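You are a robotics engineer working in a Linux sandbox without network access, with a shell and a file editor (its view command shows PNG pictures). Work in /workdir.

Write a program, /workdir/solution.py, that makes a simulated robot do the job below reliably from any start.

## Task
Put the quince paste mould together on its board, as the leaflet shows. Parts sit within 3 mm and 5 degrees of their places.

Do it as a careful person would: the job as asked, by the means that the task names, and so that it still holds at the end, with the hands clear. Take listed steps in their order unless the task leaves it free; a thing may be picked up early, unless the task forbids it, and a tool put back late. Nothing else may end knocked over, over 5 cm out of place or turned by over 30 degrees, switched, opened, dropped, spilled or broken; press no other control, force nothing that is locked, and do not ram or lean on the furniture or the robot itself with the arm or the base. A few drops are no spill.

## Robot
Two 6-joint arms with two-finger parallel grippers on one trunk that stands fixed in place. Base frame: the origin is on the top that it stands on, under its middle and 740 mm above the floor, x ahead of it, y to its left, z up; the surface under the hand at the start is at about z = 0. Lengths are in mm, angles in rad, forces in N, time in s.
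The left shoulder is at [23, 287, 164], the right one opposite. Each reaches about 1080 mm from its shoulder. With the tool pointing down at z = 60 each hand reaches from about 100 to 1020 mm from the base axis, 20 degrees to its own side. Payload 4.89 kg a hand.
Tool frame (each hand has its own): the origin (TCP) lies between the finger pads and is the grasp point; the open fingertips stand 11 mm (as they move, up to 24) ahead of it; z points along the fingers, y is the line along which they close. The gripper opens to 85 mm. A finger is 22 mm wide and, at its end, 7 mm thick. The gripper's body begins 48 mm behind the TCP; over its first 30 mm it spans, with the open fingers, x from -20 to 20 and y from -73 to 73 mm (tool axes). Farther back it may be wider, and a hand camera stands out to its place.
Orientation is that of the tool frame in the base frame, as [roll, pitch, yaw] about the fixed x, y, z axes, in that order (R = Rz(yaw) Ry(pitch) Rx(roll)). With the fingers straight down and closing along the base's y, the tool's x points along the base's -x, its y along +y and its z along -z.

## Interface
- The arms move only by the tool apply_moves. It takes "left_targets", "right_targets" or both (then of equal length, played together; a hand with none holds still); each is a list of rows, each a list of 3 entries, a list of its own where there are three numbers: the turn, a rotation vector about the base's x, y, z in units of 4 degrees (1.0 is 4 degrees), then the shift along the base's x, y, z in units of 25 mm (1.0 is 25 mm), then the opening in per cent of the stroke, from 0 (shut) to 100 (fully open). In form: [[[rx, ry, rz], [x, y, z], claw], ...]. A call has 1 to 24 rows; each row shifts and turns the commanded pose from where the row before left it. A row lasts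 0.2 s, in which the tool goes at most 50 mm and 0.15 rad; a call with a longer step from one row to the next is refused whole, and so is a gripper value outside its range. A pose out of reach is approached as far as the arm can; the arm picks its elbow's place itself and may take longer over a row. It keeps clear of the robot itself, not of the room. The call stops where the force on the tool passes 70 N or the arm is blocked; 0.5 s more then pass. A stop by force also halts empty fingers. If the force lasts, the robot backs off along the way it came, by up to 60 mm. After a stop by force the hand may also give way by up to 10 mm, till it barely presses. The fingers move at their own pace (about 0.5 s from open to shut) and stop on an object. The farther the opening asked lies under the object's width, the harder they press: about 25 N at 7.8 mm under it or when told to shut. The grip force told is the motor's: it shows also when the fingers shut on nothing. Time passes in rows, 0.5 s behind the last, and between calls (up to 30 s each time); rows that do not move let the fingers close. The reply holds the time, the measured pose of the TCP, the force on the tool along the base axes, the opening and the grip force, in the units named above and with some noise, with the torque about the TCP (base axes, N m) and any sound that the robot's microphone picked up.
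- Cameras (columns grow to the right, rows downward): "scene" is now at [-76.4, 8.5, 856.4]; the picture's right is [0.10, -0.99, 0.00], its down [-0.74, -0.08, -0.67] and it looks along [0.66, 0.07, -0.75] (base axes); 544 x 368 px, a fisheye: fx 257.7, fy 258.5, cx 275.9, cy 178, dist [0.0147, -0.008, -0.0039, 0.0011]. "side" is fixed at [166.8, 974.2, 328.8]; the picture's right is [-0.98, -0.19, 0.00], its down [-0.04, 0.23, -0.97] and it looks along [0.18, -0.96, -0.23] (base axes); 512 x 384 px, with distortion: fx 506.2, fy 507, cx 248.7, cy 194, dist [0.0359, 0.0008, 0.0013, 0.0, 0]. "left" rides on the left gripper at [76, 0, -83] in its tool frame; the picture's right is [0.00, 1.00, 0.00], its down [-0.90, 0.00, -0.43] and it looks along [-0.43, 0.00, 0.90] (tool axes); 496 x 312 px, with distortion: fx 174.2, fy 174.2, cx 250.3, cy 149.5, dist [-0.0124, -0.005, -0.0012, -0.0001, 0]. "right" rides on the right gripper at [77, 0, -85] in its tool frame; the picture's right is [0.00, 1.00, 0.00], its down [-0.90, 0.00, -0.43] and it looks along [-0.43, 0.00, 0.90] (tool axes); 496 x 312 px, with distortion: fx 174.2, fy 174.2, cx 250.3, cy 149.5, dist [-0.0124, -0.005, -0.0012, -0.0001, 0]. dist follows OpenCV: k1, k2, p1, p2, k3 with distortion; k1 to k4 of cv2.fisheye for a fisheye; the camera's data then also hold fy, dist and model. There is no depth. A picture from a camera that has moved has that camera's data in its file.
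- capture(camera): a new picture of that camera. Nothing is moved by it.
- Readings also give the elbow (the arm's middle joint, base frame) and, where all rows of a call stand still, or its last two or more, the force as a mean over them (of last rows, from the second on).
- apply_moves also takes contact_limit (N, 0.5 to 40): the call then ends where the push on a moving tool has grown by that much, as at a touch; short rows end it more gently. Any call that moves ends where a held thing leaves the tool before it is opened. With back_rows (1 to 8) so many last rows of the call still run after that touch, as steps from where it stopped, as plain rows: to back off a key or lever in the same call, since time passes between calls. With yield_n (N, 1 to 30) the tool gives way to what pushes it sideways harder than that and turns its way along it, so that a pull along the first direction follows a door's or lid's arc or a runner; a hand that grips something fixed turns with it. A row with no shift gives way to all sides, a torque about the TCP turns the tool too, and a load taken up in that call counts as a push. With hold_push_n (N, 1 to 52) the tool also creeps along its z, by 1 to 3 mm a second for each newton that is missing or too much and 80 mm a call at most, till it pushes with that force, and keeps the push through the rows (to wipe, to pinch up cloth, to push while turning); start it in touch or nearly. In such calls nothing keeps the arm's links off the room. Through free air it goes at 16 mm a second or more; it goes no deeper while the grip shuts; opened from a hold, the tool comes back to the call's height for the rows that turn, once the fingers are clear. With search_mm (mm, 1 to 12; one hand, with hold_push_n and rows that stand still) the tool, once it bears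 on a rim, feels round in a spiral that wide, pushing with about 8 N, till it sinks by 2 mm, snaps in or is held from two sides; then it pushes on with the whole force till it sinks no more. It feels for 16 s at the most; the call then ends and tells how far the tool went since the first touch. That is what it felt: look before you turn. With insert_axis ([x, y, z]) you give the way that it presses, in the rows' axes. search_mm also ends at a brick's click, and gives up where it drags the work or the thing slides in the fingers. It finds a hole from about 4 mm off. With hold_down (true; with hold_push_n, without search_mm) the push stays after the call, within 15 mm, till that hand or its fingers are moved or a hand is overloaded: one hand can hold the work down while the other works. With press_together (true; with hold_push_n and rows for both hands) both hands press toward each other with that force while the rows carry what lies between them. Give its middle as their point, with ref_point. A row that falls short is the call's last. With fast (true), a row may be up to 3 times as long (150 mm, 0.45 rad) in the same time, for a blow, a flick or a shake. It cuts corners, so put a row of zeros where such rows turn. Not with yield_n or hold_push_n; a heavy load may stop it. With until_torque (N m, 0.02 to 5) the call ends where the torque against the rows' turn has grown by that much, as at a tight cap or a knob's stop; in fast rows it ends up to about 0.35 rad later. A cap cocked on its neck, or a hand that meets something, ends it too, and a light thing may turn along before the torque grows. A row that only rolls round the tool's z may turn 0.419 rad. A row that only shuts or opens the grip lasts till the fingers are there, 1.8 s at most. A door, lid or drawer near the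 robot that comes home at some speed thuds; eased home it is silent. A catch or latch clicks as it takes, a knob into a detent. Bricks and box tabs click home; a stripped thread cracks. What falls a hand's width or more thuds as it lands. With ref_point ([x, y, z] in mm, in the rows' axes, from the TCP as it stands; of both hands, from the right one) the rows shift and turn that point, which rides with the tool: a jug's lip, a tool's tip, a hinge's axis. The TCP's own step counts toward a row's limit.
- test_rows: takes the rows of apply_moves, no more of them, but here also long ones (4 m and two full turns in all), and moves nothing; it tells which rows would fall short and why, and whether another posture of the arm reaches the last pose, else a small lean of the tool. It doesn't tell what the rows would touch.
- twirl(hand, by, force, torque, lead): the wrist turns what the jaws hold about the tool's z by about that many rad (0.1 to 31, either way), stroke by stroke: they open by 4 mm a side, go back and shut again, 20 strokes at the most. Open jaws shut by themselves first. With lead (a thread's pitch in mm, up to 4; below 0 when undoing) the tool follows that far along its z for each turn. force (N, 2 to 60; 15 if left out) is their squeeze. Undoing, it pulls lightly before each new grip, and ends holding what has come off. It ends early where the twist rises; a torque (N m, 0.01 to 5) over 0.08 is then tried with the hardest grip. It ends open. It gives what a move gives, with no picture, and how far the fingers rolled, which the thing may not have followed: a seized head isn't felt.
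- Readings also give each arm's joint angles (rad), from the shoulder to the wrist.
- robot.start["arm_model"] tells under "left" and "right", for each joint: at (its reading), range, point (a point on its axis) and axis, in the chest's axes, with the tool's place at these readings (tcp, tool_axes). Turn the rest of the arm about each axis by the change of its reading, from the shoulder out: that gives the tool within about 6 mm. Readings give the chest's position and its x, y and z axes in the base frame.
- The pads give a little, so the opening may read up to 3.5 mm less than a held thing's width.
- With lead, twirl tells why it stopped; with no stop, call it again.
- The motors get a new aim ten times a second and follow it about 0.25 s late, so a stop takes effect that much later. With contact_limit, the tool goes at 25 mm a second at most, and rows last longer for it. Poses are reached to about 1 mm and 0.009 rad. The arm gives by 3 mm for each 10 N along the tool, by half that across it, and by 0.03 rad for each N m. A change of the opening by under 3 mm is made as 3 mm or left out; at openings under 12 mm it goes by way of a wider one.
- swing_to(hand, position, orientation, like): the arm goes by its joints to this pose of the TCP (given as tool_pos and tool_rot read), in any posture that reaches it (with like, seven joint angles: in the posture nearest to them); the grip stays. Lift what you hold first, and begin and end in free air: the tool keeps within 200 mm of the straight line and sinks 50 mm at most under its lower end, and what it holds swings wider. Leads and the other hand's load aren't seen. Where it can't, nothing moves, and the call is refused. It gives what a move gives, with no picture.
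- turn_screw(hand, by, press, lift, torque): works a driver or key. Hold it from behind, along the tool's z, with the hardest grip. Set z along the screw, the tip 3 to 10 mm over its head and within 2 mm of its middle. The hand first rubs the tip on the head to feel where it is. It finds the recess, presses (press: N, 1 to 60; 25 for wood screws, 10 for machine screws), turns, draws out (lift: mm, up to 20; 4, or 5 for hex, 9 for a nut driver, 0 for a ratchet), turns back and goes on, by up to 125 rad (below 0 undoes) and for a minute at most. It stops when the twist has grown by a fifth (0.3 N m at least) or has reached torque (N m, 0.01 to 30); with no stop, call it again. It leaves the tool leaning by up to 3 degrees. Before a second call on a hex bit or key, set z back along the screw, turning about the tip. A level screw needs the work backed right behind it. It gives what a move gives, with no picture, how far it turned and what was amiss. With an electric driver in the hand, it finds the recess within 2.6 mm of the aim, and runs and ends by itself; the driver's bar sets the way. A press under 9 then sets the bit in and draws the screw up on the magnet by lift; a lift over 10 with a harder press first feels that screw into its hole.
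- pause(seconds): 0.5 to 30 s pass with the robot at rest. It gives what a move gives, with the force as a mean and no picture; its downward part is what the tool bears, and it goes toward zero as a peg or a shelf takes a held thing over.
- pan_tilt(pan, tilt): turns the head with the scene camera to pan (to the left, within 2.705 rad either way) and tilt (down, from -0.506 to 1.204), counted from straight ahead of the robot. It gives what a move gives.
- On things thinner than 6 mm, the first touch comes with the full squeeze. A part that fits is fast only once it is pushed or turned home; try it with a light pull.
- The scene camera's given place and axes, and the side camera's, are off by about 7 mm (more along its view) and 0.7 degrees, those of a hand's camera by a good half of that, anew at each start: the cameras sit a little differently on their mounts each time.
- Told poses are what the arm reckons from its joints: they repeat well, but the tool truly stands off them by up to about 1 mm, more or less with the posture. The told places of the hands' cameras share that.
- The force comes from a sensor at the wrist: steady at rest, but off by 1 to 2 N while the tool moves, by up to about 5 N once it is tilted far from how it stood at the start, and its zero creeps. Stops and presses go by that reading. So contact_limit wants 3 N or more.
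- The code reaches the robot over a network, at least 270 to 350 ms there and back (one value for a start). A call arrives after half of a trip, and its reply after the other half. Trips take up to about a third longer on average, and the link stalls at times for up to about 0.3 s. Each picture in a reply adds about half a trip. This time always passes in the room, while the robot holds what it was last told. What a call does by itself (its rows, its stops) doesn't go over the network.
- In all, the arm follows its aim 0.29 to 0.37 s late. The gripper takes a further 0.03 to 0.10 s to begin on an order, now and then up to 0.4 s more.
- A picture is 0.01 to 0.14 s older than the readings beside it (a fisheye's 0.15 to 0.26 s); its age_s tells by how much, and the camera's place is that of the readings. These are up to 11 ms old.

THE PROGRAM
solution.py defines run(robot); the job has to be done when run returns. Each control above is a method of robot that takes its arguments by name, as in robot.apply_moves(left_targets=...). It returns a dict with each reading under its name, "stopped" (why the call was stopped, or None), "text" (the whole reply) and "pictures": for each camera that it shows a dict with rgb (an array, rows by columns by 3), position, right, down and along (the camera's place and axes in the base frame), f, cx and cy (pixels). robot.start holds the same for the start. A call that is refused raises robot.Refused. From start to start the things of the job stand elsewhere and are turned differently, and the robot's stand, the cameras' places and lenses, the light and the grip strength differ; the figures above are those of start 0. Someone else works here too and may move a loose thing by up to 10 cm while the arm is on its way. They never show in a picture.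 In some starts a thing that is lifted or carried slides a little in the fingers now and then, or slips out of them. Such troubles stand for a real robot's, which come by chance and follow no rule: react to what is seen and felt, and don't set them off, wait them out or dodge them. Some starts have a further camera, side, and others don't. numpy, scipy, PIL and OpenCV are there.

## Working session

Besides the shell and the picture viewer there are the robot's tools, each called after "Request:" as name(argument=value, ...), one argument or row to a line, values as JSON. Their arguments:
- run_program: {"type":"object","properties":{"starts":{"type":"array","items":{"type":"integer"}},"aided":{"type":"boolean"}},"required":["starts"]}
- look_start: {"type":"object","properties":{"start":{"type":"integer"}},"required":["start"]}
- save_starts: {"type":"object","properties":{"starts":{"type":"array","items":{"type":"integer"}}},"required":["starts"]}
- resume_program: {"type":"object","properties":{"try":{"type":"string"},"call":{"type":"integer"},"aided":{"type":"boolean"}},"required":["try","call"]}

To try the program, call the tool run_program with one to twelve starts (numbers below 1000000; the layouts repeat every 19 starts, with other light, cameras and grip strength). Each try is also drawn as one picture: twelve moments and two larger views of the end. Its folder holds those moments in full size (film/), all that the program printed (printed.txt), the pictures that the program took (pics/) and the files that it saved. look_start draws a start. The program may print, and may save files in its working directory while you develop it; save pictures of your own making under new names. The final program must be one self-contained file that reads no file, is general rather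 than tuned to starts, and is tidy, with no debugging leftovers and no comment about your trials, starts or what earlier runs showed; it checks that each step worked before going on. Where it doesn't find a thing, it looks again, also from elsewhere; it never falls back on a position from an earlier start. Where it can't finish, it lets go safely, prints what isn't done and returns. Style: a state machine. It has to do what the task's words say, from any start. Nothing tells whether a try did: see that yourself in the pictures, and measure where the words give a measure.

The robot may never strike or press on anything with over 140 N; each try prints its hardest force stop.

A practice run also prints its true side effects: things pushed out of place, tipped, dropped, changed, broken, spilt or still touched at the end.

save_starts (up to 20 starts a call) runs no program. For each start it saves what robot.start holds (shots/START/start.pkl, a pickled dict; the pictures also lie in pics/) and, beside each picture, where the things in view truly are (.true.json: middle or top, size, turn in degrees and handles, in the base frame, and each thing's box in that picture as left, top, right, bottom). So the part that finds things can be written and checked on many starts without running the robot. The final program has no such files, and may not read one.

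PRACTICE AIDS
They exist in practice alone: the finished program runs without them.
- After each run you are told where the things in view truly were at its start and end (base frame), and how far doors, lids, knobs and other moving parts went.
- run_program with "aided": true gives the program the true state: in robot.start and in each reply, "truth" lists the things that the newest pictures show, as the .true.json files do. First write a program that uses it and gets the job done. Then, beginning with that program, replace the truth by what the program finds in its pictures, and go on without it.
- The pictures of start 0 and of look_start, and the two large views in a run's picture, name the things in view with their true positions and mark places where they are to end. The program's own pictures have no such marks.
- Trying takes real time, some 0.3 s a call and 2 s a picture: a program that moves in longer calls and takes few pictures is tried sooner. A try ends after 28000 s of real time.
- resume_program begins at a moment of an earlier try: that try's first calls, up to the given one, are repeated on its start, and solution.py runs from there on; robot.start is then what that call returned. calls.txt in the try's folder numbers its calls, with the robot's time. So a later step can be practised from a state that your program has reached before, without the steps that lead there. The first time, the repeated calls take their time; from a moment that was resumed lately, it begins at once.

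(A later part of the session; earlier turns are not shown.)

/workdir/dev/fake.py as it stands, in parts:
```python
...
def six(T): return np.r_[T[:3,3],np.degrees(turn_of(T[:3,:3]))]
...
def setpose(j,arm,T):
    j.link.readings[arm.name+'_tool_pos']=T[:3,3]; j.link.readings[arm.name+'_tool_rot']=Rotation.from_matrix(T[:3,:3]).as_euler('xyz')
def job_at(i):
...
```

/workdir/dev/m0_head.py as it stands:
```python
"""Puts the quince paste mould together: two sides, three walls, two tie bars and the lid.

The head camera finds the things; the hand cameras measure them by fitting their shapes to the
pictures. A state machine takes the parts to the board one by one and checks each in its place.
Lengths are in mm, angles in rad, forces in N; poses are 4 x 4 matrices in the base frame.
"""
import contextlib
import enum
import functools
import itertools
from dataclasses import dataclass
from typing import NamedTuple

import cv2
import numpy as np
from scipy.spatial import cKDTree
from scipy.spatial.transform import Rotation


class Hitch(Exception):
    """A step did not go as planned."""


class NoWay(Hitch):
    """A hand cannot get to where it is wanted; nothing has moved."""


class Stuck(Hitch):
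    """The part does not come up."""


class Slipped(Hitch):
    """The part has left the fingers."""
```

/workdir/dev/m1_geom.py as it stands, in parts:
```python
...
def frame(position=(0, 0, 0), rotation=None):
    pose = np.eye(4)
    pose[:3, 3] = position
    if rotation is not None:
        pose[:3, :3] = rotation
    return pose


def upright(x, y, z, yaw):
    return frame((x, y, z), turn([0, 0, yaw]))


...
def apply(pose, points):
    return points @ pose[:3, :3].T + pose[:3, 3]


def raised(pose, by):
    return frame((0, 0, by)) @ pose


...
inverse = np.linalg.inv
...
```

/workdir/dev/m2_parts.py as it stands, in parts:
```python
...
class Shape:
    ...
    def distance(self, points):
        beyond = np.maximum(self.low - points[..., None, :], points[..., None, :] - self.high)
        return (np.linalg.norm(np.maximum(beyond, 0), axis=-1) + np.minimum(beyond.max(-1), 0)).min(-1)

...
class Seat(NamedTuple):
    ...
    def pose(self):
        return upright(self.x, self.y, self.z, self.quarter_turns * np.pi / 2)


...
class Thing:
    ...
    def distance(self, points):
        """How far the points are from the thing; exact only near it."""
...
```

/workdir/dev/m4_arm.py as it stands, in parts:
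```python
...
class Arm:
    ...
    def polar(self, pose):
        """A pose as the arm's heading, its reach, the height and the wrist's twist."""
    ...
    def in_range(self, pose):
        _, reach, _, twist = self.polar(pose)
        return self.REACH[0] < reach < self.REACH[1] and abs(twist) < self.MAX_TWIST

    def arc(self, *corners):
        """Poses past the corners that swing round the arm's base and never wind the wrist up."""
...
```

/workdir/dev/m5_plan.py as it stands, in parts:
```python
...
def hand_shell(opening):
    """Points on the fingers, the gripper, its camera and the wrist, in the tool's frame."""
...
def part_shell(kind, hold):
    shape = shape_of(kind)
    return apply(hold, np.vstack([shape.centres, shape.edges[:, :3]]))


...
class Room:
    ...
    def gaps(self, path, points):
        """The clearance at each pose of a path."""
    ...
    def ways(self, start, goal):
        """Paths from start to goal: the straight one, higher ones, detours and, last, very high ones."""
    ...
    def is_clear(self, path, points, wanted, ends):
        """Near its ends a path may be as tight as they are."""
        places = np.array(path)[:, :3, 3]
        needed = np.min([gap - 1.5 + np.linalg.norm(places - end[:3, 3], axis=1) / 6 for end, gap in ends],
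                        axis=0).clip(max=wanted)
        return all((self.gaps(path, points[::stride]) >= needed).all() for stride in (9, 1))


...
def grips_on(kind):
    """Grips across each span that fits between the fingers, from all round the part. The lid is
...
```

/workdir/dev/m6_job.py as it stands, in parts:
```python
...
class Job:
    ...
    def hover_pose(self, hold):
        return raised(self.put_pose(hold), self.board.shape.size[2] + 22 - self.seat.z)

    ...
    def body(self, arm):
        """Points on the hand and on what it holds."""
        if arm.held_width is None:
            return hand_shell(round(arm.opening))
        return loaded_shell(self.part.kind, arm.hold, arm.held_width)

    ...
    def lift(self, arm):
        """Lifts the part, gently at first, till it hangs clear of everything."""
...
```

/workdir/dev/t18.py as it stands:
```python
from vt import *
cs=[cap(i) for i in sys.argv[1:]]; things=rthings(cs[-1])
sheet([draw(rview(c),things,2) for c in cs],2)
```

Request:
run_program(
  starts=[200,201,202,203,204,205,206,207,208,209,210,211],
  aided=false,
)

```text
start 200: the program ran to its end; ended at 629 s after 413 calls; force stops 0; side effects: none; picture: runs/033_start200/film.png
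truly, at the start (base frame, mm): mould side middle [340.0, 391.0, 47.0], turned -103.0 degrees; mould side middle [277.0, 405.0, 47.0], turned 77.0 degrees; cross wall middle [208.0, -233.0, 43.0], turned -14.0 degrees; cross wall middle [196.0, -281.0, 43.0], turned -14.0 degrees; cross wall middle [184.0, -330.0, 43.0], turned -14.0 degrees; dark tie bar middle [371.0, 22.0, 21.0], turned 92.0 degrees; dark tie bar middle [402.0, -253.0, 21.0], turned -88.0 degrees; mould lid middle [455.0, 466.0, 19.0], turned 92.0 degrees; long rack middle [309.0, 398.0, 13.0], turned -103.0 degrees
truly, at the end (base frame, mm): mould side middle [302.0, 51.0, 55.0], turned -90.0 degrees; mould side middle [219.0, 51.0, 55.0], turned 90.0 degrees; cross wall middle [261.0, 51.0, 59.0], turned 0.0 degrees; cross wall middle [261.0, -29.0, 59.0], turned 0.0 degrees; cross wall middle [261.0, 131.0, 59.0], turned -180.0 degrees; dark tie bar middle [260.0, -61.0, 87.0], turned -180.0 degrees; dark tie bar middle [260.0, 163.0, 87.0], turned -180.0 degrees; mould lid middle [261.0, 50.0, 103.0], turned -89.0 degrees
PICK: the left hand has lost its part
The mould is together.

start 201: the program ran to its end; ended at 672 s after 423 calls; force stops 0; side effects: none; picture: runs/033_start201/film.png
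truly, at the start (base frame, mm): mould side middle [301.0, 366.0, 47.0], turned -101.0 degrees; mould side middle [238.0, 379.0, 47.0], turned 79.0 degrees; cross wall middle [236.0, -220.0, 43.0], turned 26.0 degrees; cross wall middle [258.0, -265.0, 43.0], turned 26.0 degrees; cross wall middle [280.0, -310.0, 43.0], turned 26.0 degrees; dark tie bar middle [84.0, -117.0, 21.0], turned -58.0 degrees; dark tie bar middle [412.0, -317.0, 21.0], turned -82.0 degrees; mould lid middle [469.0, 331.0, 19.0], turned 139.0 degrees; leaflet middle [542.0, -4.0, 133.0], turned -96.0 degrees; mould board middle [260.0, 50.0, 17.0], turned -90.0 degrees
truly, at the end (base frame, mm): mould side middle [219.0, 51.0, 55.0], turned 90.0 degrees; mould side middle [302.0, 51.0, 55.0], turned -90.0 degrees; cross wall middle [260.0, 51.0, 59.0], turned 0.0 degrees; cross wall middle [261.0, 131.0, 59.0], turned 0.0 degrees; cross wall middle [260.0, -29.0, 59.0], turned 0.0 degrees; dark tie bar middle [261.0, 163.0, 87.0], turned 0.0 degrees; dark tie bar middle [260.0, -61.0, 87.0], turned 0.0 degrees; mould lid middle [260.0, 50.0, 103.0], turned 90.0 degrees
INSERT: the left hand has lost its part
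The mould is together.

start 202: the program ran to its end; ended at 544 s after 374 calls; force stops 0; side effects: none; picture: runs/033_start202/film.png
truly, at the start (base frame, mm): mould side middle [339.0, 265.0, 47.0], turned -86.0 degrees; mould side middle [276.0, 261.0, 47.0], turned 94.0 degrees; cross wall middle [231.0, -259.0, 43.0], turned 31.0 degrees; cross wall middle [258.0, -302.0, 43.0], turned 31.0 degrees; cross wall middle [284.0, -345.0, 43.0], turned 31.0 degrees; dark tie bar middle [221.0, -130.0, 21.0], turned 118.0 degrees; dark tie bar middle [418.0, -407.0, 21.0], turned -38.0 degrees; mould lid middle [636.0, 284.0, 19.0], turned 130.0 degrees; leaflet middle [559.0, -98.0, 133.0], turned -93.0 degrees; mould board middle [360.0, -50.0, 17.0], turned -90.0 degrees; short rack middle [258.0, -302.0, 13.0], turned 31.0 degrees; long rack middle [307.0, 263.0, 13.0], turned -86.0 degrees
truly, at the end (base frame, mm): mould side middle [402.0, -49.0, 55.0], turned -90.0 degrees; mould side middle [319.0, -49.0, 55.0], turned 90.0 degrees; cross wall middle [361.0, -49.0, 59.0], turned 0.0 degrees; cross wall middle [360.0, 30.0, 59.0], turned 0.0 degrees; cross wall middle [361.0, -130.0, 59.0], turned 0.0 degrees; dark tie bar middle [360.0, 63.0, 87.0], turned 0.0 degrees; dark tie bar middle [361.0, -161.0, 87.0], turned 0.0 degrees; mould lid middle [361.0, -50.0, 103.0], turned 90.0 degrees
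The mould is together.

start 203: the program ran to its end; ended at 659 s after 527 calls; force stops 0; side effects: none; picture: runs/033_start203/film.png
truly, at the start (base frame, mm): mould side middle [280.0, 213.0, 47.0], turned -94.0 degrees; mould side middle [217.0, 218.0, 47.0], turned 86.0 degrees; cross wall middle [285.0, -296.0, 43.0], turned -4.0 degrees; cross wall middle [282.0, -346.0, 43.0], turned -4.0 degrees; cross wall middle [278.0, -396.0, 43.0], turned -4.0 degrees; dark tie bar middle [169.0, -299.0, 21.0], turned 133.0 degrees; dark tie bar middle [308.0, -507.0, 21.0], turned 53.0 degrees; mould lid middle [421.0, 215.0, 19.0], turned -167.0 degrees; leaflet middle [582.0, -208.0, 133.0], turned -86.0 degrees; mould board middle [310.0, -100.0, 17.0], turned -90.0 degrees; short rack middle [282.0, -346.0, 13.0], turned -4.0 degrees; long rack middle [249.0, 216.0, 13.0], turned -94.0 degrees
truly, at the end (base frame, mm): mould side middle [352.0, -100.0, 55.0], turned -90.0 degrees; mould side middle [269.0, -100.0, 55.0], turned 90.0 degrees; cross wall middle [311.0, -100.0, 59.0], turned 0.0 degrees; cross wall middle [311.0, -180.0, 59.0], turned 0.0 degrees; cross wall middle [310.0, -20.0, 59.0], turned 0.0 degrees; dark tie bar middle [310.0, 12.0, 87.0], turned 1.0 degrees; dark tie bar middle [311.0, -212.0, 87.0], turned -180.0 degrees; mould lid middle [310.0, -100.0, 103.0], turned -89.0 degrees
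PICK: the lid is not where it was
The mould is together.

start 204: the program ran to its end; ended at 574 s after 376 calls; force stops 0; side effects: none; picture: runs/033_start204/film.png
truly, at the start (base frame, mm): mould side middle [382.0, 316.0, 47.0], turned -83.0 degrees; mould side middle [319.0, 308.0, 47.0], turned 97.0 degrees; cross wall middle [235.0, -203.0, 43.0], turned 34.0 degrees; cross wall middle [262.0, -245.0, 43.0], turned 34.0 degrees; cross wall middle [290.0, -287.0, 43.0], turned 34.0 degrees; dark tie bar middle [433.0, -97.0, 21.0], turned 62.0 degrees; dark tie bar middle [445.0, -294.0, 21.0], turned 132.0 degrees; mould lid middle [535.0, 305.0, 19.0], turned -108.0 degrees; leaflet middle [634.0, -50.0, 133.0], turned -90.0 degrees; mould board middle [310.0, 0.0, 17.0], turned -90.0 degrees; long rack middle [350.0, 312.0, 13.0], turned -83.0 degrees
truly, at the end (base frame, mm): mould side middle [352.0, 0.0, 55.0], turned -90.0 degrees; mould side middle [269.0, 0.0, 55.0], turned 90.0 degrees; cross wall middle [310.0, 0.0, 59.0], turned -180.0 degrees; cross wall middle [310.0, 80.0, 59.0], turned 0.0 degrees; cross wall middle [311.0, -80.0, 59.0], turned 0.0 degrees; dark tie bar middle [310.0, 113.0, 87.0], turned 0.0 degrees; dark tie bar middle [311.0, -111.0, 87.0], turned -180.0 degrees; mould lid middle [310.0, 1.0, 103.0], turned 90.0 degrees
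The mould is together.

start 205: the program ran to its end; ended at 722 s after 463 calls; force stops 0; side effects: none; picture: runs/033_start205/film.png
truly, at the start (base frame, mm): mould side middle [333.0, 368.0, 47.0], turned -119.0 degrees; mould side middle [277.0, 400.0, 47.0], turned 61.0 degrees; cross wall middle [178.0, -206.0, 43.0], turned 36.0 degrees; cross wall middle [208.0, -247.0, 43.0], turned 36.0 degrees; cross wall middle [238.0, -287.0, 43.0], turned 36.0 degrees; dark tie bar middle [568.0, -295.0, 21.0], turned 34.0 degrees; dark tie bar middle [471.0, -243.0, 21.0], turned -74.0 degrees; mould lid middle [522.0, 378.0, 19.0], turned 38.0 degrees; long rack middle [305.0, 384.0, 13.0], turned -119.0 degrees
truly, at the end (base frame, mm): mould side middle [320.0, 49.0, 55.0], turned 90.0 degrees; mould side middle [403.0, 49.0, 55.0], turned -90.0 degrees; cross wall middle [362.0, 49.0, 59.0], turned -180.0 degrees; cross wall middle [362.0, 129.0, 59.0], turned -180.0 degrees; cross wall middle [362.0, -31.0, 59.0], turned 0.0 degrees; dark tie bar middle [362.0, -63.0, 87.0], turned 0.0 degrees; dark tie bar middle [362.0, 161.0, 87.0], turned 0.0 degrees; mould lid middle [362.0, 49.0, 103.0], turned -90.0 degrees
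INSERT: the left hand has no clear way
The mould is together.

start 206: the program ran to its end; ended at 578 s after 378 calls; force stops 0; side effects: none; picture: runs/033_start206/film.png
truly, at the start (base frame, mm): mould side middle [344.0, 350.0, 47.0], turned -100.0 degrees; mould side middle [281.0, 360.0, 47.0], turned 80.0 degrees; cross wall middle [179.0, -226.0, 43.0], turned 11.0 degrees; cross wall middle [189.0, -275.0, 43.0], turned 11.0 degrees; cross wall middle [199.0, -325.0, 43.0], turned 11.0 degrees; dark tie bar middle [430.0, -107.0, 21.0], turned 73.0 degrees; dark tie bar middle [372.0, -249.0, 21.0], turned -137.0 degrees; mould lid middle [501.0, 356.0, 19.0], turned 151.0 degrees; leaflet middle [618.0, -37.0, 133.0], turned -89.0 degrees; mould board middle [310.0, 0.0, 17.0], turned -90.0 degrees
truly, at the end (base frame, mm): mould side middle [268.0, 0.0, 55.0], turned 90.0 degrees; mould side middle [351.0, 0.0, 55.0], turned -90.0 degrees; cross wall middle [309.0, -1.0, 59.0], turned 0.0 degrees; cross wall middle [309.0, 79.0, 59.0], turned 0.0 degrees; cross wall middle [309.0, -81.0, 59.0], turned 180.0 degrees; dark tie bar middle [309.0, 112.0, 87.0], turned -180.0 degrees; dark tie bar middle [309.0, -112.0, 87.0], turned -179.0 degrees; mould lid middle [309.0, -1.0, 103.0], turned 90.0 degrees
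The mould is together.

start 207: the program ran to its end; ended at 686 s after 464 calls; force stops 0; side effects: none; picture: runs/033_start207/film.png
truly, at the start (base frame, mm): mould side middle [379.0, 384.0, 47.0], turned -109.0 degrees; mould side middle [319.0, 405.0, 47.0], turned 71.0 degrees; cross wall middle [217.0, -150.0, 43.0], turned -2.0 degrees; cross wall middle [215.0, -200.0, 43.0], turned -2.0 degrees; cross wall middle [213.0, -249.0, 43.0], turned -2.0 degrees; dark tie bar middle [389.0, -132.0, 21.0], turned 178.0 degrees; dark tie bar middle [342.0, -311.0, 21.0], turned -66.0 degrees; mould lid middle [548.0, 402.0, 19.0], turned 3.0 degrees; leaflet middle [658.0, -24.0, 133.0], turned -84.0 degrees; mould board middle [360.0, 50.0, 17.0], turned -90.0 degrees; long rack middle [349.0, 395.0, 13.0], turned -109.0 degrees
truly, at the end (base frame, mm): mould side middle [319.0, 51.0, 55.0], turned 90.0 degrees; mould side middle [402.0, 50.0, 55.0], turned -90.0 degrees; cross wall middle [360.0, 50.0, 59.0], turned 0.0 degrees; cross wall middle [360.0, 130.0, 59.0], turned 0.0 degrees; cross wall middle [360.0, -30.0, 59.0], turned 0.0 degrees; dark tie bar middle [360.0, -62.0, 87.0], turned 180.0 degrees; dark tie bar middle [360.0, 163.0, 87.0], turned 0.0 degrees; mould lid middle [359.0, 51.0, 103.0], turned -90.0 degrees
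INSERT: the left hand has lost its part
PICK: the left hand has lost its part
The mould is together.

start 208: the program ran to its end; ended at 633 s after 417 calls; force stops 0; side effects: none; picture: runs/033_start208/film.png
truly, at the start (base frame, mm): mould side middle [251.0, 273.0, 47.0], turned -78.0 degrees; mould side middle [189.0, 259.0, 47.0], turned 102.0 degrees; cross wall middle [207.0, -327.0, 43.0], turned 16.0 degrees; cross wall middle [220.0, -375.0, 43.0], turned 16.0 degrees; cross wall middle [234.0, -423.0, 43.0], turned 16.0 degrees; dark tie bar middle [410.0, -441.0, 21.0], turned 53.0 degrees; dark tie bar middle [154.0, -140.0, 21.0], turned 88.0 degrees; mould lid middle [422.0, 324.0, 19.0], turned 174.0 degrees; leaflet middle [553.0, -106.0, 133.0], turned -96.0 degrees; mould board middle [310.0, -50.0, 17.0], turned -90.0 degrees; short rack middle [220.0, -375.0, 13.0], turned 16.0 degrees
truly, at the end (base frame, mm): mould side middle [352.0, -52.0, 55.0], turned -90.0 degrees; mould side middle [269.0, -52.0, 55.0], turned 90.0 degrees; cross wall middle [310.0, -52.0, 59.0], turned -180.0 degrees; cross wall middle [310.0, -132.0, 59.0], turned -180.0 degrees; cross wall middle [309.0, 28.0, 59.0], turned -180.0 degrees; dark tie bar middle [310.0, 60.0, 87.0], turned 0.0 degrees; dark tie bar middle [310.0, -164.0, 87.0], turned -180.0 degrees; mould lid middle [310.0, -52.0, 103.0], turned 90.0 degrees
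The mould is together.

start 209: the program ran to its end; ended at 639 s after 422 calls; force stops 0; side effects: none; picture: runs/033_start209/film.png
truly, at the start (base frame, mm): mould side middle [295.0, 351.0, 47.0], turned -77.0 degrees; mould side middle [233.0, 336.0, 47.0], turned 103.0 degrees; cross wall middle [316.0, -232.0, 43.0], turned -26.0 degrees; cross wall middle [294.0, -277.0, 43.0], turned -26.0 degrees; cross wall middle [272.0, -322.0, 43.0], turned -26.0 degrees; dark tie bar middle [515.0, -78.0, 21.0], turned 130.0 degrees; dark tie bar middle [504.0, -261.0, 21.0], turned -177.0 degrees; mould lid middle [550.0, 405.0, 19.0], turned 80.0 degrees; leaflet middle [682.0, 25.0, 133.0], turned -91.0 degrees; short rack middle [294.0, -277.0, 13.0], turned -26.0 degrees; mould board middle [360.0, 50.0, 17.0], turned -90.0 degrees
truly, at the end (base frame, mm): mould side middle [319.0, 50.0, 55.0], turned 90.0 degrees; mould side middle [402.0, 49.0, 55.0], turned -90.0 degrees; cross wall middle [360.0, 50.0, 59.0], turned 0.0 degrees; cross wall middle [361.0, 130.0, 59.0], turned 0.0 degrees; cross wall middle [360.0, -31.0, 59.0], turned 0.0 degrees; dark tie bar middle [361.0, 161.0, 87.0], turned 180.0 degrees; dark tie bar middle [361.0, -63.0, 87.0], turned 180.0 degrees; mould lid middle [360.0, 49.0, 103.0], turned -91.0 degrees
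PICK: the left hand has lost its part
The mould is together.

start 210: the program ran to its end; ended at 698 s after 418 calls; force stops 0; side effects: none; picture: runs/033_start210/film.png
truly, at the start (base frame, mm): mould side middle [298.0, 294.0, 47.0], turned -105.0 degrees; mould side middle [236.0, 310.0, 47.0], turned 75.0 degrees; cross wall middle [181.0, -303.0, 43.0], turned 21.0 degrees; cross wall middle [199.0, -349.0, 43.0], turned 21.0 degrees; cross wall middle [216.0, -396.0, 43.0], turned 21.0 degrees; dark tie bar middle [412.0, -67.0, 21.0], turned 97.0 degrees; dark tie bar middle [353.0, -433.0, 21.0], turned -32.0 degrees; mould lid middle [584.0, 285.0, 19.0], turned -82.0 degrees; leaflet middle [607.0, -152.0, 133.0], turned -91.0 degrees; mould board middle [310.0, -50.0, 17.0], turned -90.0 degrees
truly, at the end (base frame, mm): mould side middle [269.0, -50.0, 55.0], turned 90.0 degrees; mould side middle [352.0, -50.0, 55.0], turned -90.0 degrees; cross wall middle [310.0, -50.0, 59.0], turned 180.0 degrees; cross wall middle [310.0, 30.0, 59.0], turned -180.0 degrees; cross wall middle [310.0, -131.0, 59.0], turned 180.0 degrees; dark tie bar middle [311.0, -163.0, 87.0], turned 0.0 degrees; dark tie bar middle [310.0, 62.0, 87.0], turned 0.0 degrees; mould lid middle [311.0, -51.0, 103.0], turned 90.0 degrees
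PICK: the lid is not where it was
The mould is together.

start 211: the program ran to its end; ended at 589 s after 376 calls; force stops 0; side effects: none; picture: runs/033_start211/film.png
truly, at the start (base frame, mm): mould side middle [376.0, 326.0, 47.0], turned -88.0 degrees; mould side middle [312.0, 324.0, 47.0], turned 92.0 degrees; cross wall middle [192.0, -194.0, 43.0], turned 4.0 degrees; cross wall middle [196.0, -243.0, 43.0], turned 4.0 degrees; cross wall middle [199.0, -293.0, 43.0], turned 4.0 degrees; dark tie bar middle [417.0, -49.0, 21.0], turned 88.0 degrees; dark tie bar middle [295.0, -295.0, 21.0], turned -110.0 degrees; mould lid middle [596.0, 270.0, 19.0], turned 26.0 degrees; leaflet middle [601.0, -90.0, 133.0], turned -84.0 degrees; mould board middle [310.0, 0.0, 17.0], turned -90.0 degrees; long rack middle [344.0, 325.0, 13.0], turned -88.0 degrees
truly, at the end (base frame, mm): mould side middle [352.0, 0.0, 55.0], turned -90.0 degrees; mould side middle [269.0, 1.0, 55.0], turned 90.0 degrees; cross wall middle [310.0, 0.0, 59.0], turned 0.0 degrees; cross wall middle [310.0, 80.0, 59.0], turned 0.0 degrees; cross wall middle [310.0, -80.0, 59.0], turned 0.0 degrees; dark tie bar middle [310.0, 113.0, 87.0], turned 180.0 degrees; dark tie bar middle [310.0, -111.0, 87.0], turned 180.0 degrees; mould lid middle [311.0, 0.0, 103.0], turned -90.0 degrees
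The mould is together.
```

```bash
cd /workdir/runs; for s in 200 201 203 205 207 209 210; do echo "== $s"; grep -n -B6 -A10 HITCH 033_start$s/log.txt | grep -v ' cap ' | cut -c1-200; done | head -190
```

```text
== 200
232-513 PICK
234-519   lid n=1 v=1 c=0.96 e=0.92 m=16897 x=269 at [455.5 466.5  19.7] d [ 0.2  0.1  0.7 -0.1 -0.4 -0. ] 
235-519   lid n=1 v=3 c=0.96 e=0.95 m=38958 x=996 at [455.5 466.5  19.7] d [-0.1 -0.1  0.   0.   0.2 -0. ] 
236-524   shut 16.0 [-0.6, 0.3, 0.8]
237-528   move {} stopped in row 2 (left hand): the held thing left the tool; the commanded pose is now the measured one [455.2 466.8 102.9] [-0.3, 0.3, 0.5] 0.0 
238:528 HITCH Slipped('the left hand has lost its part') ['pick:1137', 'lift:1580', '_go2:1702', 'go:771', 'play:766', 'send:752', 'check_hold:745']
239-528 BACK_OFF
240-531 SEARCH
246-557   leaflet n=1 v=5 c=0.71 e=0.84 m=13851 x=514 at [488.4  50.6 132.6] d [ 4.2  1.5  0.9 -0.   0.  -0.1] 
247-557   board n=1 v=5 c=0.79 e=0.86 m=6140 x=491 at [262.9  49.4  54. ] d [1.6 3.4 0.  0.  0.  0.5] 
248-557   long_rack n=1 v=5 c=0.91 e=0.87 m=33187 x=1937 at [310.9 397.7  13. ] d [0.2 2.  0.  0.  0.  0.3] 
== 201
37-82   side n=1 v=1 c=0.82 e=0.82 m=4315 x=311 at [300.9 367.2  48.5] d [-1.1 -0.4 -1.2 -0.1 -0.3 -0.1] 
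38-82   side n=1 v=3 c=0.74 e=0.80 m=10324 x=856 at [301.1 366.3  48.9] d [0.8 0.8 0.4 0.7 0.  0. ] 
39-88   shut 12.0 [-0.1, 0.0, 1.1]
40-92 INSERT
41-98   move {} stopped in row 24 (left hand): the held thing left the tool; the commanded pose is now the measured one [219.7  50.3 140.7] [0.1, 0.5, 0.6] 0.0 
42:98 HITCH Slipped('the left hand has lost its part') ['insert:1170', 'travel:1564', '_go2:1702', 'go:771', 'play:766', 'send:752', 'check_hold:745']
43-98 BACK_OFF
44-101 SEARCH
50-120   long_rack n=1 v=5 c=0.84 e=0.91 m=17242 x=1814 at [269.  373.7  41. ] d [2.2 1.9 0.  0.  0.  0.9] 
51-120   short_rack n=1 v=5 c=0.87 e=0.89 m=15519 x=1398 at [ 258.9 -263.9   36.5] d [ 1.9 -7.8  0.   0.   0.   0.2] 
52-120   bar n=1 v=5 c=0.58 e=0.87 m=2639 x=490 at [ 412.2 -314.7   21. ] d [-5.3 -8.   0.   0.   0.  -0.1] 
== 203
342-552   board n=1 v=2 c=0.76 e=0.89 m=1719 x=116 at [310.9 -98.5  54. ] d [-1.3  1.5  0.   0.   0.  -0. ] 
343-552   lid n=1 v=2 c=0.94 e=0.95 m=21207 x=723 at [420.  215.5  19.4] d [ 0.3  0.3  0.4  0.2 -0.4  0.1] 
344-552   plan left 1.9 top True w 16.0 [  0.    0.   42.4   0.  180.    0. ] tilt 0 lean 0
345-552 PICK
347-558   lid n=1 v=1 c=-0.43 e=0.08 m=-7378 x=269 at [421.  212.6  19.8] d [-0.3  3.3  0.8  0.6  0.1 -1. ] 
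348:558 HITCH Hitch('the lid is not where it was') ['pick:1130']
349-558 BACK_OFF
350-561 SEARCH
356-588   leaflet n=1 v=5 c=0.77 e=0.90 m=10314 x=470 at [ 560.7 -212.1  132.6] d [ 3.6  1.   0.6 -0.  -0.   0.1] 
357-588   lid n=11 v=5 c=0.93 e=0.86 m=35395 x=1488 at [463.1 131.4  19.3] d [-229.9  155.3  -83.7    0.2   -0.6  -78.8] 
358-588   lid n=4 v=5 c=0.93 e=0.86 m=35370 x=1489 at [463.1 131.4  19.3] d [   0.    -0.     0.    -0.1   -0.1 -180. ] 
== 205
65-154 PICK
67-164   side n=1 v=1 c=0.80 e=0.91 m=4094 x=274 at [277.5 400.8  46.2] d [-0.1 -0.7 -0.3 -0.8  0.   0.1] 
68-164   side n=1 v=2 c=0.76 e=0.92 m=7373 x=560 at [277.3 400.9  46.3] d [ 0.   0.4  0.   0.4  0.  -0. ] 
69-170   shut 12.0 [0.0, 0.5, 0.5]
70-173 INSERT
71:173 HITCH NoWay('the left hand has no clear way') ['insert:1170', 'travel:1564', 'route:907']
72-173 BACK_OFF
73-184   move {'contact_limit': 6} stopped in row 9 (left hand): the force on the tool changed by as much as was asked; the commanded pose now lies on the row's line, as far along as the tool got [313
74-187 SEARCH
80-214   leaflet n=1 v=5 c=0.63 e=0.94 m=3451 x=156 at [628.8  -1.9 132.6] d [ 0.1 -2.1 -1.2  0.  -0.   0.1] 
81-214   board n=1 v=5 c=0.83 e=0.88 m=9520 x=786 at [359.5  53.3  45. ] d [ 3.2  2.  -0.   0.   0.   0.1] 
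== 207
241-528   lid n=1 v=1 c=0.96 e=0.92 m=15829 x=274 at [548.5 402.8  19.6] d [ 0.   0.4  0.6 -0.   0.1 -0.1] 
242-528   lid n=1 v=3 c=0.95 e=0.90 m=36735 x=929 at [548.4 403.   19.7] d [-0.  -0.2  0.1 -0.   0.1  0.2] 
243-534   shut 15.8 [-0.1, -0.1, 1.3]
244-537 INSERT
245-539   move {} stopped in row 5 (left hand): the held thing left the tool; the commanded pose is now the measured one [539.4 333.5 172.3] [0.4, 0.3, -0.1] 0.0 
246:539 HITCH Slipped('the left hand has lost its part') ['insert:1170', 'travel:1564', '_go2:1702', 'go:771', 'play:766', 'send:752', 'check_hold:745']
247-539 BACK_OFF
248-542 SEARCH
254-561   board n=1 v=5 c=0.76 e=0.88 m=14062 x=1339 at [362.   52.6  54. ] d [ 2.  -1.4  0.   0.   0.   0.1] 
255-561   lid n=11 v=5 c=0.93 e=0.88 m=38228 x=1570 at [550.  400.1  19.7] d [ 349.5 -189.7  -83.3   -0.4   -0.2   92.3] 
256-561   lid n=4 v=5 c=0.93 e=0.88 m=38197 x=1571 at [550.  400.2  19.8] d [  -0.     0.     0.1    0.     0.3 -180. ] 
--
267-577 PICK
269-583   lid n=1 v=1 c=0.96 e=0.88 m=15728 x=274 at [550.6 400.   19.5] d [ 0.4 -0.5  0.5  0.1 -0.1  0. ] 
270-583   lid n=1 v=3 c=0.95 e=0.94 m=37027 x=997 at [550.5 400.5  19.5] d [-0.2  0.3  0.  -0.7  0.1  0. ] 
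271-588   shut 15.8 [-0.6, -0.4, 0.4]
272-592   move {} stopped in row 2 (left hand): the held thing left the tool; the commanded pose is now the measured one [550.3 400.4 103.8] [0.7, 0.6, -0.4] 0.0 
273:592 HITCH Slipped('the left hand has lost its part') ['pick:1137', 'lift:1580', '_go2:1702', 'go:771', 'play:766', 'send:752', 'check_hold:745']
274-592 BACK_OFF
275-594 SEARCH
281-623   leaflet n=1 v=5 c=0.78 e=0.85 m=13581 x=488 at [638.9 -25.9 132.6] d [ 2.2  1.   0.6 -0.  -0.   0.1] 
282-623   board n=1 v=5 c=0.78 e=0.85 m=10696 x=937 at [362.3  52.8  54. ] d [ 2.1 -1.7 -0.   0.   0.   0.4] 
283-623   lid n=11 v=5 c=0.94 e=0.96 m=37588 x=1564 at [550.5 399.2  19.8] d [ 348.3 -190.1  -83.2   -0.4    0.3  -86.2] 
== 209
244-525 PICK
246-531   lid n=1 v=1 c=0.96 e=0.87 m=13276 x=268 at [549.7 403.2  19.4] d [-0.7  0.2  0.5 -0.1  0.3  0. ] 
247-531   lid n=1 v=3 c=0.95 e=0.95 m=32636 x=988 at [549.6 403.   19.5] d [ 0.2 -0.1  0.   0.  -0.2  0. ] 
248-537   shut 15.9 [0.8, 1.1, 0.8]
249-540   move {} stopped in row 2 (left hand): the held thing left the tool; the commanded pose is now the measured one [550.  403.2 102.9] [-0.4, 0.2, 0.0] 0.0 
250:540 HITCH Slipped('the left hand has lost its part') ['pick:1137', 'lift:1580', '_go2:1702', 'go:771', 'play:766', 'send:752', 'check_hold:745']
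251-540 BACK_OFF
252-543 SEARCH
258-570   leaflet n=1 v=5 c=0.74 e=0.67 m=16770 x=571 at [659.2  37.6 132.6] d [-12.5  -3.2  -1.8  -0.    0.1  -0.1] 
259-570   board n=1 v=5 c=0.78 e=0.81 m=10328 x=910 at [359.3  50.2  54. ] d [0.2 1.9 0.  0.  0.  0. ] 
260-570   lid n=11 v=5 c=0.93 e=0.97 m=35473 x=1618 at [550.7 403.1  20. ] d [ 353.4 -189.   -83.     0.3    1.3  170.4] 
== 210
239-591   lid n=1 v=2 c=0.95 e=0.94 m=21825 x=639 at [583.7 284.1  19. ] d [ 2.8 -3.1  0.   0.   0.   0.6] 
240-591   lid n=1 v=2 c=0.94 e=0.95 m=22092 x=725 at [583.9 283.9  19.8] d [ 0.1  0.   0.8 -0.3  0.3 -0.1] 
241-591   plan left 2.5 top True w 16.0 [  0.    0.   42.4 180.    0.    0. ] tilt 0 lean 0
242-591 PICK
244-598   lid n=1 v=1 c=-0.61 e=0.14 m=-10732 x=274 at [584.2 283.9  19.1] d [ 0.1  0.3  0.1  0.  -0.   0.1] 
245:598 HITCH Hitch('the lid is not where it was') ['pick:1130']
246-598 BACK_OFF
247-602 SEARCH
253-621   leaflet n=1 v=5 c=0.82 e=0.76 m=14854 x=632 at [ 584.8 -152.1  132.6] d [-0.2 -0.3 -0.2 -0.  -0.2  0.3] 
254-621   board n=1 v=5 c=0.79 e=0.93 m=8226 x=817 at [310.4 -48.3  54. ] d [ 3.  -0.6 -0.   0.   0.  -0.5] 
255-621   lid n=11 v=5 c=0.93 e=0.88 m=32962 x=1622 at [657.2 274.9  20. ] d [ 325.2 -348.2  -83.    -0.     0.2 -171.6] 
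```

View /workdir/runs/033_start205/film.png

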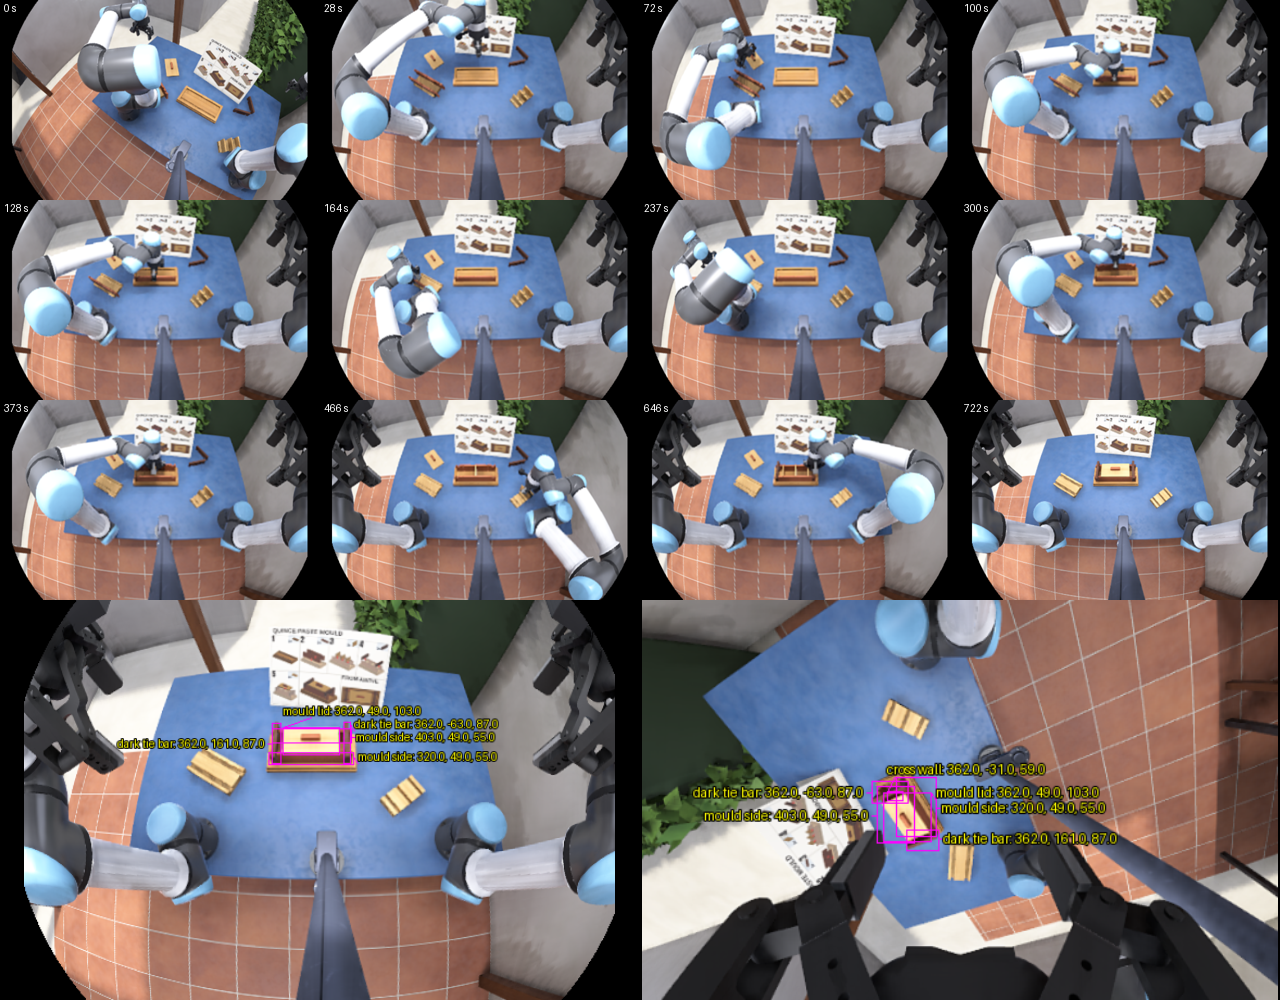

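```bash
cd /workdir/dev; cat t30.py; cat fake.py | head -70; sed -n 55,112p ../runs/033_start205/log.txt | cut -c1-220
```

```text
from fake import *
j=job_at('032_start167:14'); arm=j.arms[0]; part=j.part
for g in grips_on('side'):
    if g.from_top and abs(g.tool[0,3]-12)<.1 and abs(g.tool[2,3]-60.4)<.1 and g.tool[0,0]>0.99: grip=g
tool=part.pose@grip.tool; setpose(j,arm,tool); arm.hold=inverse(grip.tool); arm.held_width=12
print('put',arm.polar(j.put_pose(arm.hold)),np.radians(160),'start',arm.polar(tool)); j.lift(arm); print(six(arm.pose))
room=j.room(arm); pts=j.body(arm); goal=j.hover_pose(arm.hold); ends=(arm.pose,goal); eg=room.gaps(ends,pts); print(eg,six(goal))
for up in (0,40):
    e=(raised(arm.pose,up),goal); print([k for k,p in enumerate(room.ways(*e)) if room.is_clear(p,pts,10,zip(e,room.gaps(e,pts)))])
import sys,pickle,time,glob
exec(''.join(open('/workdir/dev/'+f).read() for f in ('m0_head.py','m1_geom.py','m2_parts.py','m3_vision.py','m4_arm.py','m5_plan.py','m6_job.py')),globals())
from caps import cap,caps,sheet
np.set_printoptions(precision=1,suppress=True,linewidth=170)
def six(T): return np.r_[T[:3,3],np.degrees(turn_of(T[:3,:3]))]
class Fake:
    class Refused(Exception): pass
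    def __init__(s): s.start=pickle.load(open(sorted(glob.glob('/workdir/shots/*/start.pkl'))[0],'rb'))
    def test_rows(s,**a): return dict(text='every row is in reach')
def setpose(j,arm,T):
    j.link.readings[arm.name+'_tool_pos']=T[:3,3]; j.link.readings[arm.name+'_tool_rot']=Rotation.from_matrix(T[:3,:3]).as_euler('xyz')
def job_at(i):
    c=cap(i); j=Job(Fake()); j.link.readings.update({k:v for k,v in c.items() if k.startswith(('left_','right_'))})
    j.things=[Thing(k,p,tuple(Seat(*x) for x in l)) for k,p,l,_ in c['things']]
    j.board=[t for t in j.things if t.kind=='board'][0]; j.part=([t for t,x in zip(j.things,c['things']) if x[3]]+[None])[0]
    a,b=c['table']; j.table=np.mgrid[a[0]:b[0]+1:10,a[1]:b[1]+1:10,0:1].reshape(3,-1).T
    for arm in j.arms:
        arm.mount=c['mount'][arm.name]; arm.calibrated=True
        if arm.name==c['cam']: j.arm=arm
        arm.go=lambda path,step=45,arm=arm: setpose(j,arm,path[-1])
        arm.send=lambda *a,**k: None
        arm.feel=lambda goal,f,step=5,arm=arm: setpose(j,arm,goal)
    return j
132   side n=1 v=2 c=0.82 e=0.92 m=8002 x=454 at [320.4  50.4  55.1] d [ 0.2 -0.5  0.1 -0.2 -0.  -0. ] 
132 CHOOSE
132   plan left 5.0 top True w 12.0 [ 50.    0.   60.4 180.    0.    0. ] tilt 0 lean 0
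132   cpu 12.4
132 INSPECT
154   cap 13 left
154   long_rack n=1 v=1 c=0.83 e=0.92 m=10093 x=787 at [305.  385.6  41. ] d [-0.2  2.5  0.   0.   0.  -0. ] 
154   short_rack n=1 v=1 c=0.72 e=0.77 m=953 x=163 at [ 207.3 -243.    36.5] d [-0.2  2.3  0.   0.   0.   0.1] 
154   side n=1 v=1 c=0.71 e=0.91 m=3268 x=283 at [277.4 401.   46.5] d [-0.1  2.  -0.5 -0.2 -0.2 -0. ] 
154   plan left 3.3 top True w 12.0 [ 25.    0.   60.4   0.  180.    0. ] tilt 0 lean 0
154 PICK
164   cap 14 left
164   side n=1 v=1 c=0.80 e=0.91 m=4094 x=274 at [277.5 400.8  46.2] d [-0.1 -0.7 -0.3 -0.8  0.   0.1] 
164   side n=1 v=2 c=0.76 e=0.92 m=7373 x=560 at [277.3 400.9  46.3] d [ 0.   0.4  0.   0.4  0.  -0. ] 
170   shut 12.0 [0.0, 0.5, 0.5]
173 INSERT
173 HITCH NoWay('the left hand has no clear way') ['insert:1170', 'travel:1564', 'route:907']
173 BACK_OFF
184   move {'contact_limit': 6} stopped in row 9 (left hand): the force on the tool changed by as much as was asked; the commanded pose now lies on the row's line, as far along as the tool got [313.2 592.2  59.8] [0.1, 1
187 SEARCH
191   cap 15 left
193   cap 16 left
198   cap 17 left
204   cap 18 left
214   cap 19 left
214   leaflet n=1 v=5 c=0.63 e=0.94 m=3451 x=156 at [628.8  -1.9 132.6] d [ 0.1 -2.1 -1.2  0.  -0.   0.1] 
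214   board n=1 v=5 c=0.83 e=0.88 m=9520 x=786 at [359.5  53.3  45. ] d [ 3.2  2.  -0.   0.   0.   0.1] 
214   long_rack n=1 v=5 c=0.89 e=0.90 m=26333 x=1753 at [303.8 385.5  13. ] d [-0.8  3.5  0.   0.   0.   0.1] 
214   lid n=1 v=5 c=0.90 e=0.76 m=6834 x=566 at [526.  374.3  19. ] d [3.6 5.  0.  0.  0.  0.9] 
214   side n=13 v=5 c=0.72 e=0.94 m=11447 x=1690 at [300.8 570.   35.4] d [-519.8 -104.   -19.6   -0.1    0.2  150.6] 
214   side n=4 v=5 c=0.72 e=0.94 m=11425 x=1686 at [300.8 570.   35. ] d [ 0.1 -0.  -0.3 -0.  -0.2  0. ] 
214   side n=3 v=5 c=-0.86 e=0.36 m=-1757 x=209 at [402.3  50.5  54.9] d [-0.5 -0.6 -0.1  0.2 -0.1  1.3] 
214   cpu 9.8
214 CHOOSE
214   plan left 4.3 top True w 12.0 [  0.    0.   60.4   0.  180.    0. ] tilt 0 lean 0
214 INSPECT
229   cap 20 left
233   cap 21 left
233   board n=1 v=2 c=0.83 e=0.90 m=4297 x=323 at [360.   52.6  45. ] d [ 2.6  1.6 -0.   0.   0.   0.2] 
233   long_rack n=1 v=2 c=0.90 e=0.91 m=12304 x=711 at [303.4 384.8  13. ] d [-1.6  3.5  0.   0.   0.   0.2] 
233   lid n=1 v=2 c=0.90 e=0.87 m=11071 x=534 at [522.7 378.6  19. ] d [ 3.6 -0.4  0.   0.   0.  -0.2] 
233   side n=1 v=2 c=0.70 e=0.95 m=6644 x=723 at [300.7 570.1  35.2] d [ 0.   0.   0.2 -0.  -0.1 -0.1] 
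233   plan left 4.3 top True w 12.0 [  0.    0.   60.4   0.  180.    0. ] tilt 0 lean 0
233 PICK
239   cap 22 left
239   side n=1 v=1 c=0.79 e=0.96 m=3947 x=332 at [300.6 570.   34.9] d [-0.3  0.1 -0.1  0.1  0.3  0. ] 
239   side n=1 v=3 c=0.73 e=0.96 m=10592 x=1052 at [300.7 570.   35. ] d [ 0.2 -0.1  0.1 -0.1 -0.2 -0. ] 
245   shut 12.0 [0.9, 0.5, -0.2]
248 INSERT
255   cap 23 left
255   side n=1 v=1 c=0.85 e=0.92 m=5467 x=131 at [402.6  52.  144.9] d [-1.5  0.1 -0.6  0.  -0.2 -0.1] 
255   side n=10 v=1 c=0.87 e=0.92 m=5508 x=136 at [402.6  52.1 143.5] d [-1.7  0.1  0.9  0.   0.  -0.2] 
255   board n=1 v=1 c=0.93 e=0.86 m=16771 x=615 at [361.4  50.7  45. ] d [ 0.6  0.2 -0.   0.   0.   0. ] 
261   move {'contact_limit': 5} stopped in row 9 (left hand): the force on the tool changed by as much as was asked; the commanded pose now lies on the row's line, as far along as the tool got [402.8  49.1  91.9] [-1.6, 
265   move {'contact_limit': 5} stopped in row 10 (left hand): the force on the tool changed by as much as was asked; the commanded pose now lies on the row's line, as far along as the tool got [403.2  48.1  92.3] [0.1, 
269   move {'contact_limit': 5} stopped in row 10 (left hand): the force on the tool changed by as much as was asked; the commanded pose now lies on the row's line, as far along as the tool got [403.2  49.8  92.3] [-0.4,
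273   move {'contact_limit': 5} stopped in row 9 (left hand): the force on the tool changed by as much as was asked; the commanded pose now lies on the row's line, as far along as the tool got [402.8  46.8  93.3] [0.4, 0
277   move {'contact_limit': 5} stopped in row 9 (left hand): the force on the tool changed by as much as was asked; the commanded pose now lies on the row's line, as far along as the tool got [402.8  50.7  92.1] [0.0, 0
```

```bash
cd /workdir/dev; cat > t32.py <<'EOF'
from fake import *
j=job_at('033_start205:14'); arm=j.arms[0]; part=j.part
for g in grips_on('side'):
    if g.from_top and abs(g.tool[0,3]-25)<.1 and abs(g.tool[2,3]-60.4)<.1 and g.tool[0,0]<-0.99: grip=g
print(six(arm.pose), six(part.pose@grip.tool))
for d in ((0,0,0),(0.3,0,-0.2),(1,1,0),(-1,-1,0),(-1,1,0),(1,-1,0)):
    tool=frame(d)@part.pose@grip.tool; p0=part.pose.copy(); setpose(j,arm,tool); arm.hold=inverse(grip.tool); arm.held_width=12
    j.lift(arm)
    room=j.room(arm); pts=j.body(arm); goal=j.hover_pose(arm.hold); ends=(arm.pose,goal); eg=room.gaps(ends,pts)
    print(d,'polar',arm.polar(arm.pose),np.degrees(arm.polar(goal)[[0,3]]),'gaps',eg, arm.in_range(goal))
    for w in (10,6):
        print('  ',w,[k for k,p in enumerate(room.ways(*ends)) if room.is_clear(p,pts,w,zip(ends,eg))])
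    part.pose=p0
EOF
python3 t32.py
```

```text
[ 289.5  422.7  120.5   91.  -155.2    0.3] [289.7 422.8  72.  -90.8 155.4  -0. ]
(0, 0, 0) polar [  0.6 186.4 132.    0.4] [-34.2 -56. ] gaps [-7.2 25.3] True
   10 [0]
   6 [0]
(0.3, 0, -0.2) polar [  0.6 186.8 131.8   0.4] [-34.2 -56. ] gaps [-6.8 25.3] True
   10 [0]
   6 [0]
(1, 1, 0) polar [  0.6 187.7 132.    0.4] [-34.2 -56. ] gaps [-6.6 25.3] True
   10 [0]
   6 [0]
(-1, -1, 0) polar [  0.6 185.2 132.    0.4] [-34.2 -56. ] gaps [-7.8 25.3] True
   10 [0]
   6 [0]
(-1, 1, 0) polar [  0.6 185.2 132.    0.4] [-34.2 -56. ] gaps [-9.  25.3] True
   10 [0]
   6 [0]
(1, -1, 0) polar [  0.6 187.6 132.    0.4] [-34.2 -56. ] gaps [-5.4 25.3] True
   10 [0]
   6 [0]
```

```bash
cd /workdir/dev; cat > t32.py <<'EOF'
from fake import *
j=job_at('033_start205:14'); arm=j.arms[0]; part=j.part
for g in grips_on('side'):
    if g.from_top and abs(g.tool[0,3]-25)<.1 and abs(g.tool[2,3]-60.4)<.1 and g.tool[0,0]<-0.99: grip=g
tool=part.pose@grip.tool; setpose(j,arm,tool); arm.hold=inverse(grip.tool); arm.held_width=12
room=j.room(arm); hand=hand_shell(12); prt=part_shell('side',arm.hold)
print('base',arm.base)
for h in range(0,260,20):
    T=raised(tool,h); out=[]
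    for pts in (hand,prt):
        c=apply(T,pts); sh=apply(upright(*arm.base,164,arm.polar(T)[0]),np.array([[0,-138,0]]))
        d=np.linalg.norm(c-sh,axis=1)-80; b=np.maximum(np.linalg.norm(c[:,:2]-arm.base,axis=1)-76,c[:,2]-240)
        out+=[round(d.min(),1),pts[d.argmin()],round(b.min(),1),round(min(t.distance(c).min() for t in room.things),1)]
    print(h,out)
goal=j.hover_pose(arm.hold)
for h in (60,100,160):
  s=raised(tool,h); p=arm.arc(s,goal); print(h,room.gaps([s]+p,j.body(arm)))
EOF
python3 t32.py; python3 t18.py 033_start205:14 033_start205:13 >/dev/null 2>&1; ls v/a.png ../v/a.png 2>/dev/null; ls ../runs/033_start205/film
```

```text
base [ 60. 420.]
0 [np.float64(3.6), array([102. ,  26.7, -95. ]), np.float64(83.3), np.float64(21.5), np.float64(27.7), array([153.4,   6. ,  -9.6]), np.float64(116.7), np.float64(-1.2)]
20 [np.float64(5.4), array([102.,  24., -80.]), np.float64(83.3), np.float64(41.5), np.float64(13.3), array([153.4,   6. ,  -9.6]), np.float64(116.7), np.float64(5.5)]
40 [np.float64(9.6), array([102.,  24., -80.]), np.float64(83.3), np.float64(61.5), np.float64(1.2), array([153.4,   6. ,  -9.6]), np.float64(116.7), np.float64(25.5)]
60 [np.float64(17.7), array([102.,  24., -80.]), np.float64(83.3), np.float64(81.5), np.float64(-7.2), array([153.4,   6. ,  -9.6]), np.float64(116.7), np.float64(45.5)]
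80 [np.float64(28.9), array([102.,  24., -80.]), np.float64(83.3), np.float64(101.5), np.float64(-10.8), array([155. ,   6. ,  -5.6]), np.float64(116.7), np.float64(65.5)]
100 [np.float64(42.4), array([102.,  24., -80.]), np.float64(87.0), np.float64(112.8), np.float64(-11.1), array([155. ,   6. ,   6.4]), np.float64(116.7), np.float64(84.3)]
120 [np.float64(57.5), array([102.,  24., -80.]), np.float64(87.3), np.float64(129.5), np.float64(-11.1), array([155. ,   6. ,  30.4]), np.float64(116.7), np.float64(84.3)]
140 [np.float64(73.7), array([102.,  24., -80.]), np.float64(87.3), np.float64(149.5), np.float64(-11.1), array([155. ,   6. ,  48.4]), np.float64(116.7), np.float64(84.3)]
160 [np.float64(90.7), array([102.,  24., -80.]), np.float64(87.3), np.float64(169.5), np.float64(-10.5), array([155. ,   6. ,  58.7]), np.float64(116.7), np.float64(84.3)]
180 [np.float64(102.8), array([11. , 16.5, 21.4]), np.float64(87.3), np.float64(186.9), np.float64(-5.2), array([155. ,   6. ,  58.7]), np.float64(116.7), np.float64(101.5)]
200 [np.float64(110.7), array([11. , 13. , 24.4]), np.float64(91.8), np.float64(197.5), np.float64(4.6), array([151. ,   6. ,  60.4]), np.float64(116.7), np.float64(121.5)]
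220 [np.float64(120.3), array([11. , 13. , 24.4]), np.float64(98.9), np.float64(203.1), np.float64(17.2), array([151. ,   6. ,  60.4]), np.float64(116.7), np.float64(141.5)]
240 [np.float64(131.3), array([11. , 13. , 24.4]), np.float64(105.7), np.float64(203.5), np.float64(32.0), array([151. ,   6. ,  60.4]), np.float64(116.7), np.float64(161.5)]
60 [-7.2 -6.3 -2.3  4.4 13.8 25.5 39.  46.4 48.3 50.1 51.9 53.8 43.6 26.4 25.4 26.7 25.2 26.2 25.  25.5 25.1 26.4 25.3]
100 [-11.1  -9.9  -5.    3.2  14.3  27.6  42.7  57.8  73.7  73.7  73.8  53.3  33.9  25.1  25.2  25.2  25.5  25.2  25.8  25.2  25.2  25.3]
160 [-10.5  -9.7  -5.5   1.9  12.   24.4  38.5  52.9  68.   84.3  91.3  64.5  49.1  46.4  43.7  40.9  38.2  35.5  32.8  30.1  27.4  26.5  25.3]
../v/a.png
00_0s.png
01_28s.png
02_72s.png
03_100s.png
04_128s.png
05_164s.png
06_237s.png
07_300s.png
08_373s.png
09_466s.png
10_646s.png
11_722s.png
```

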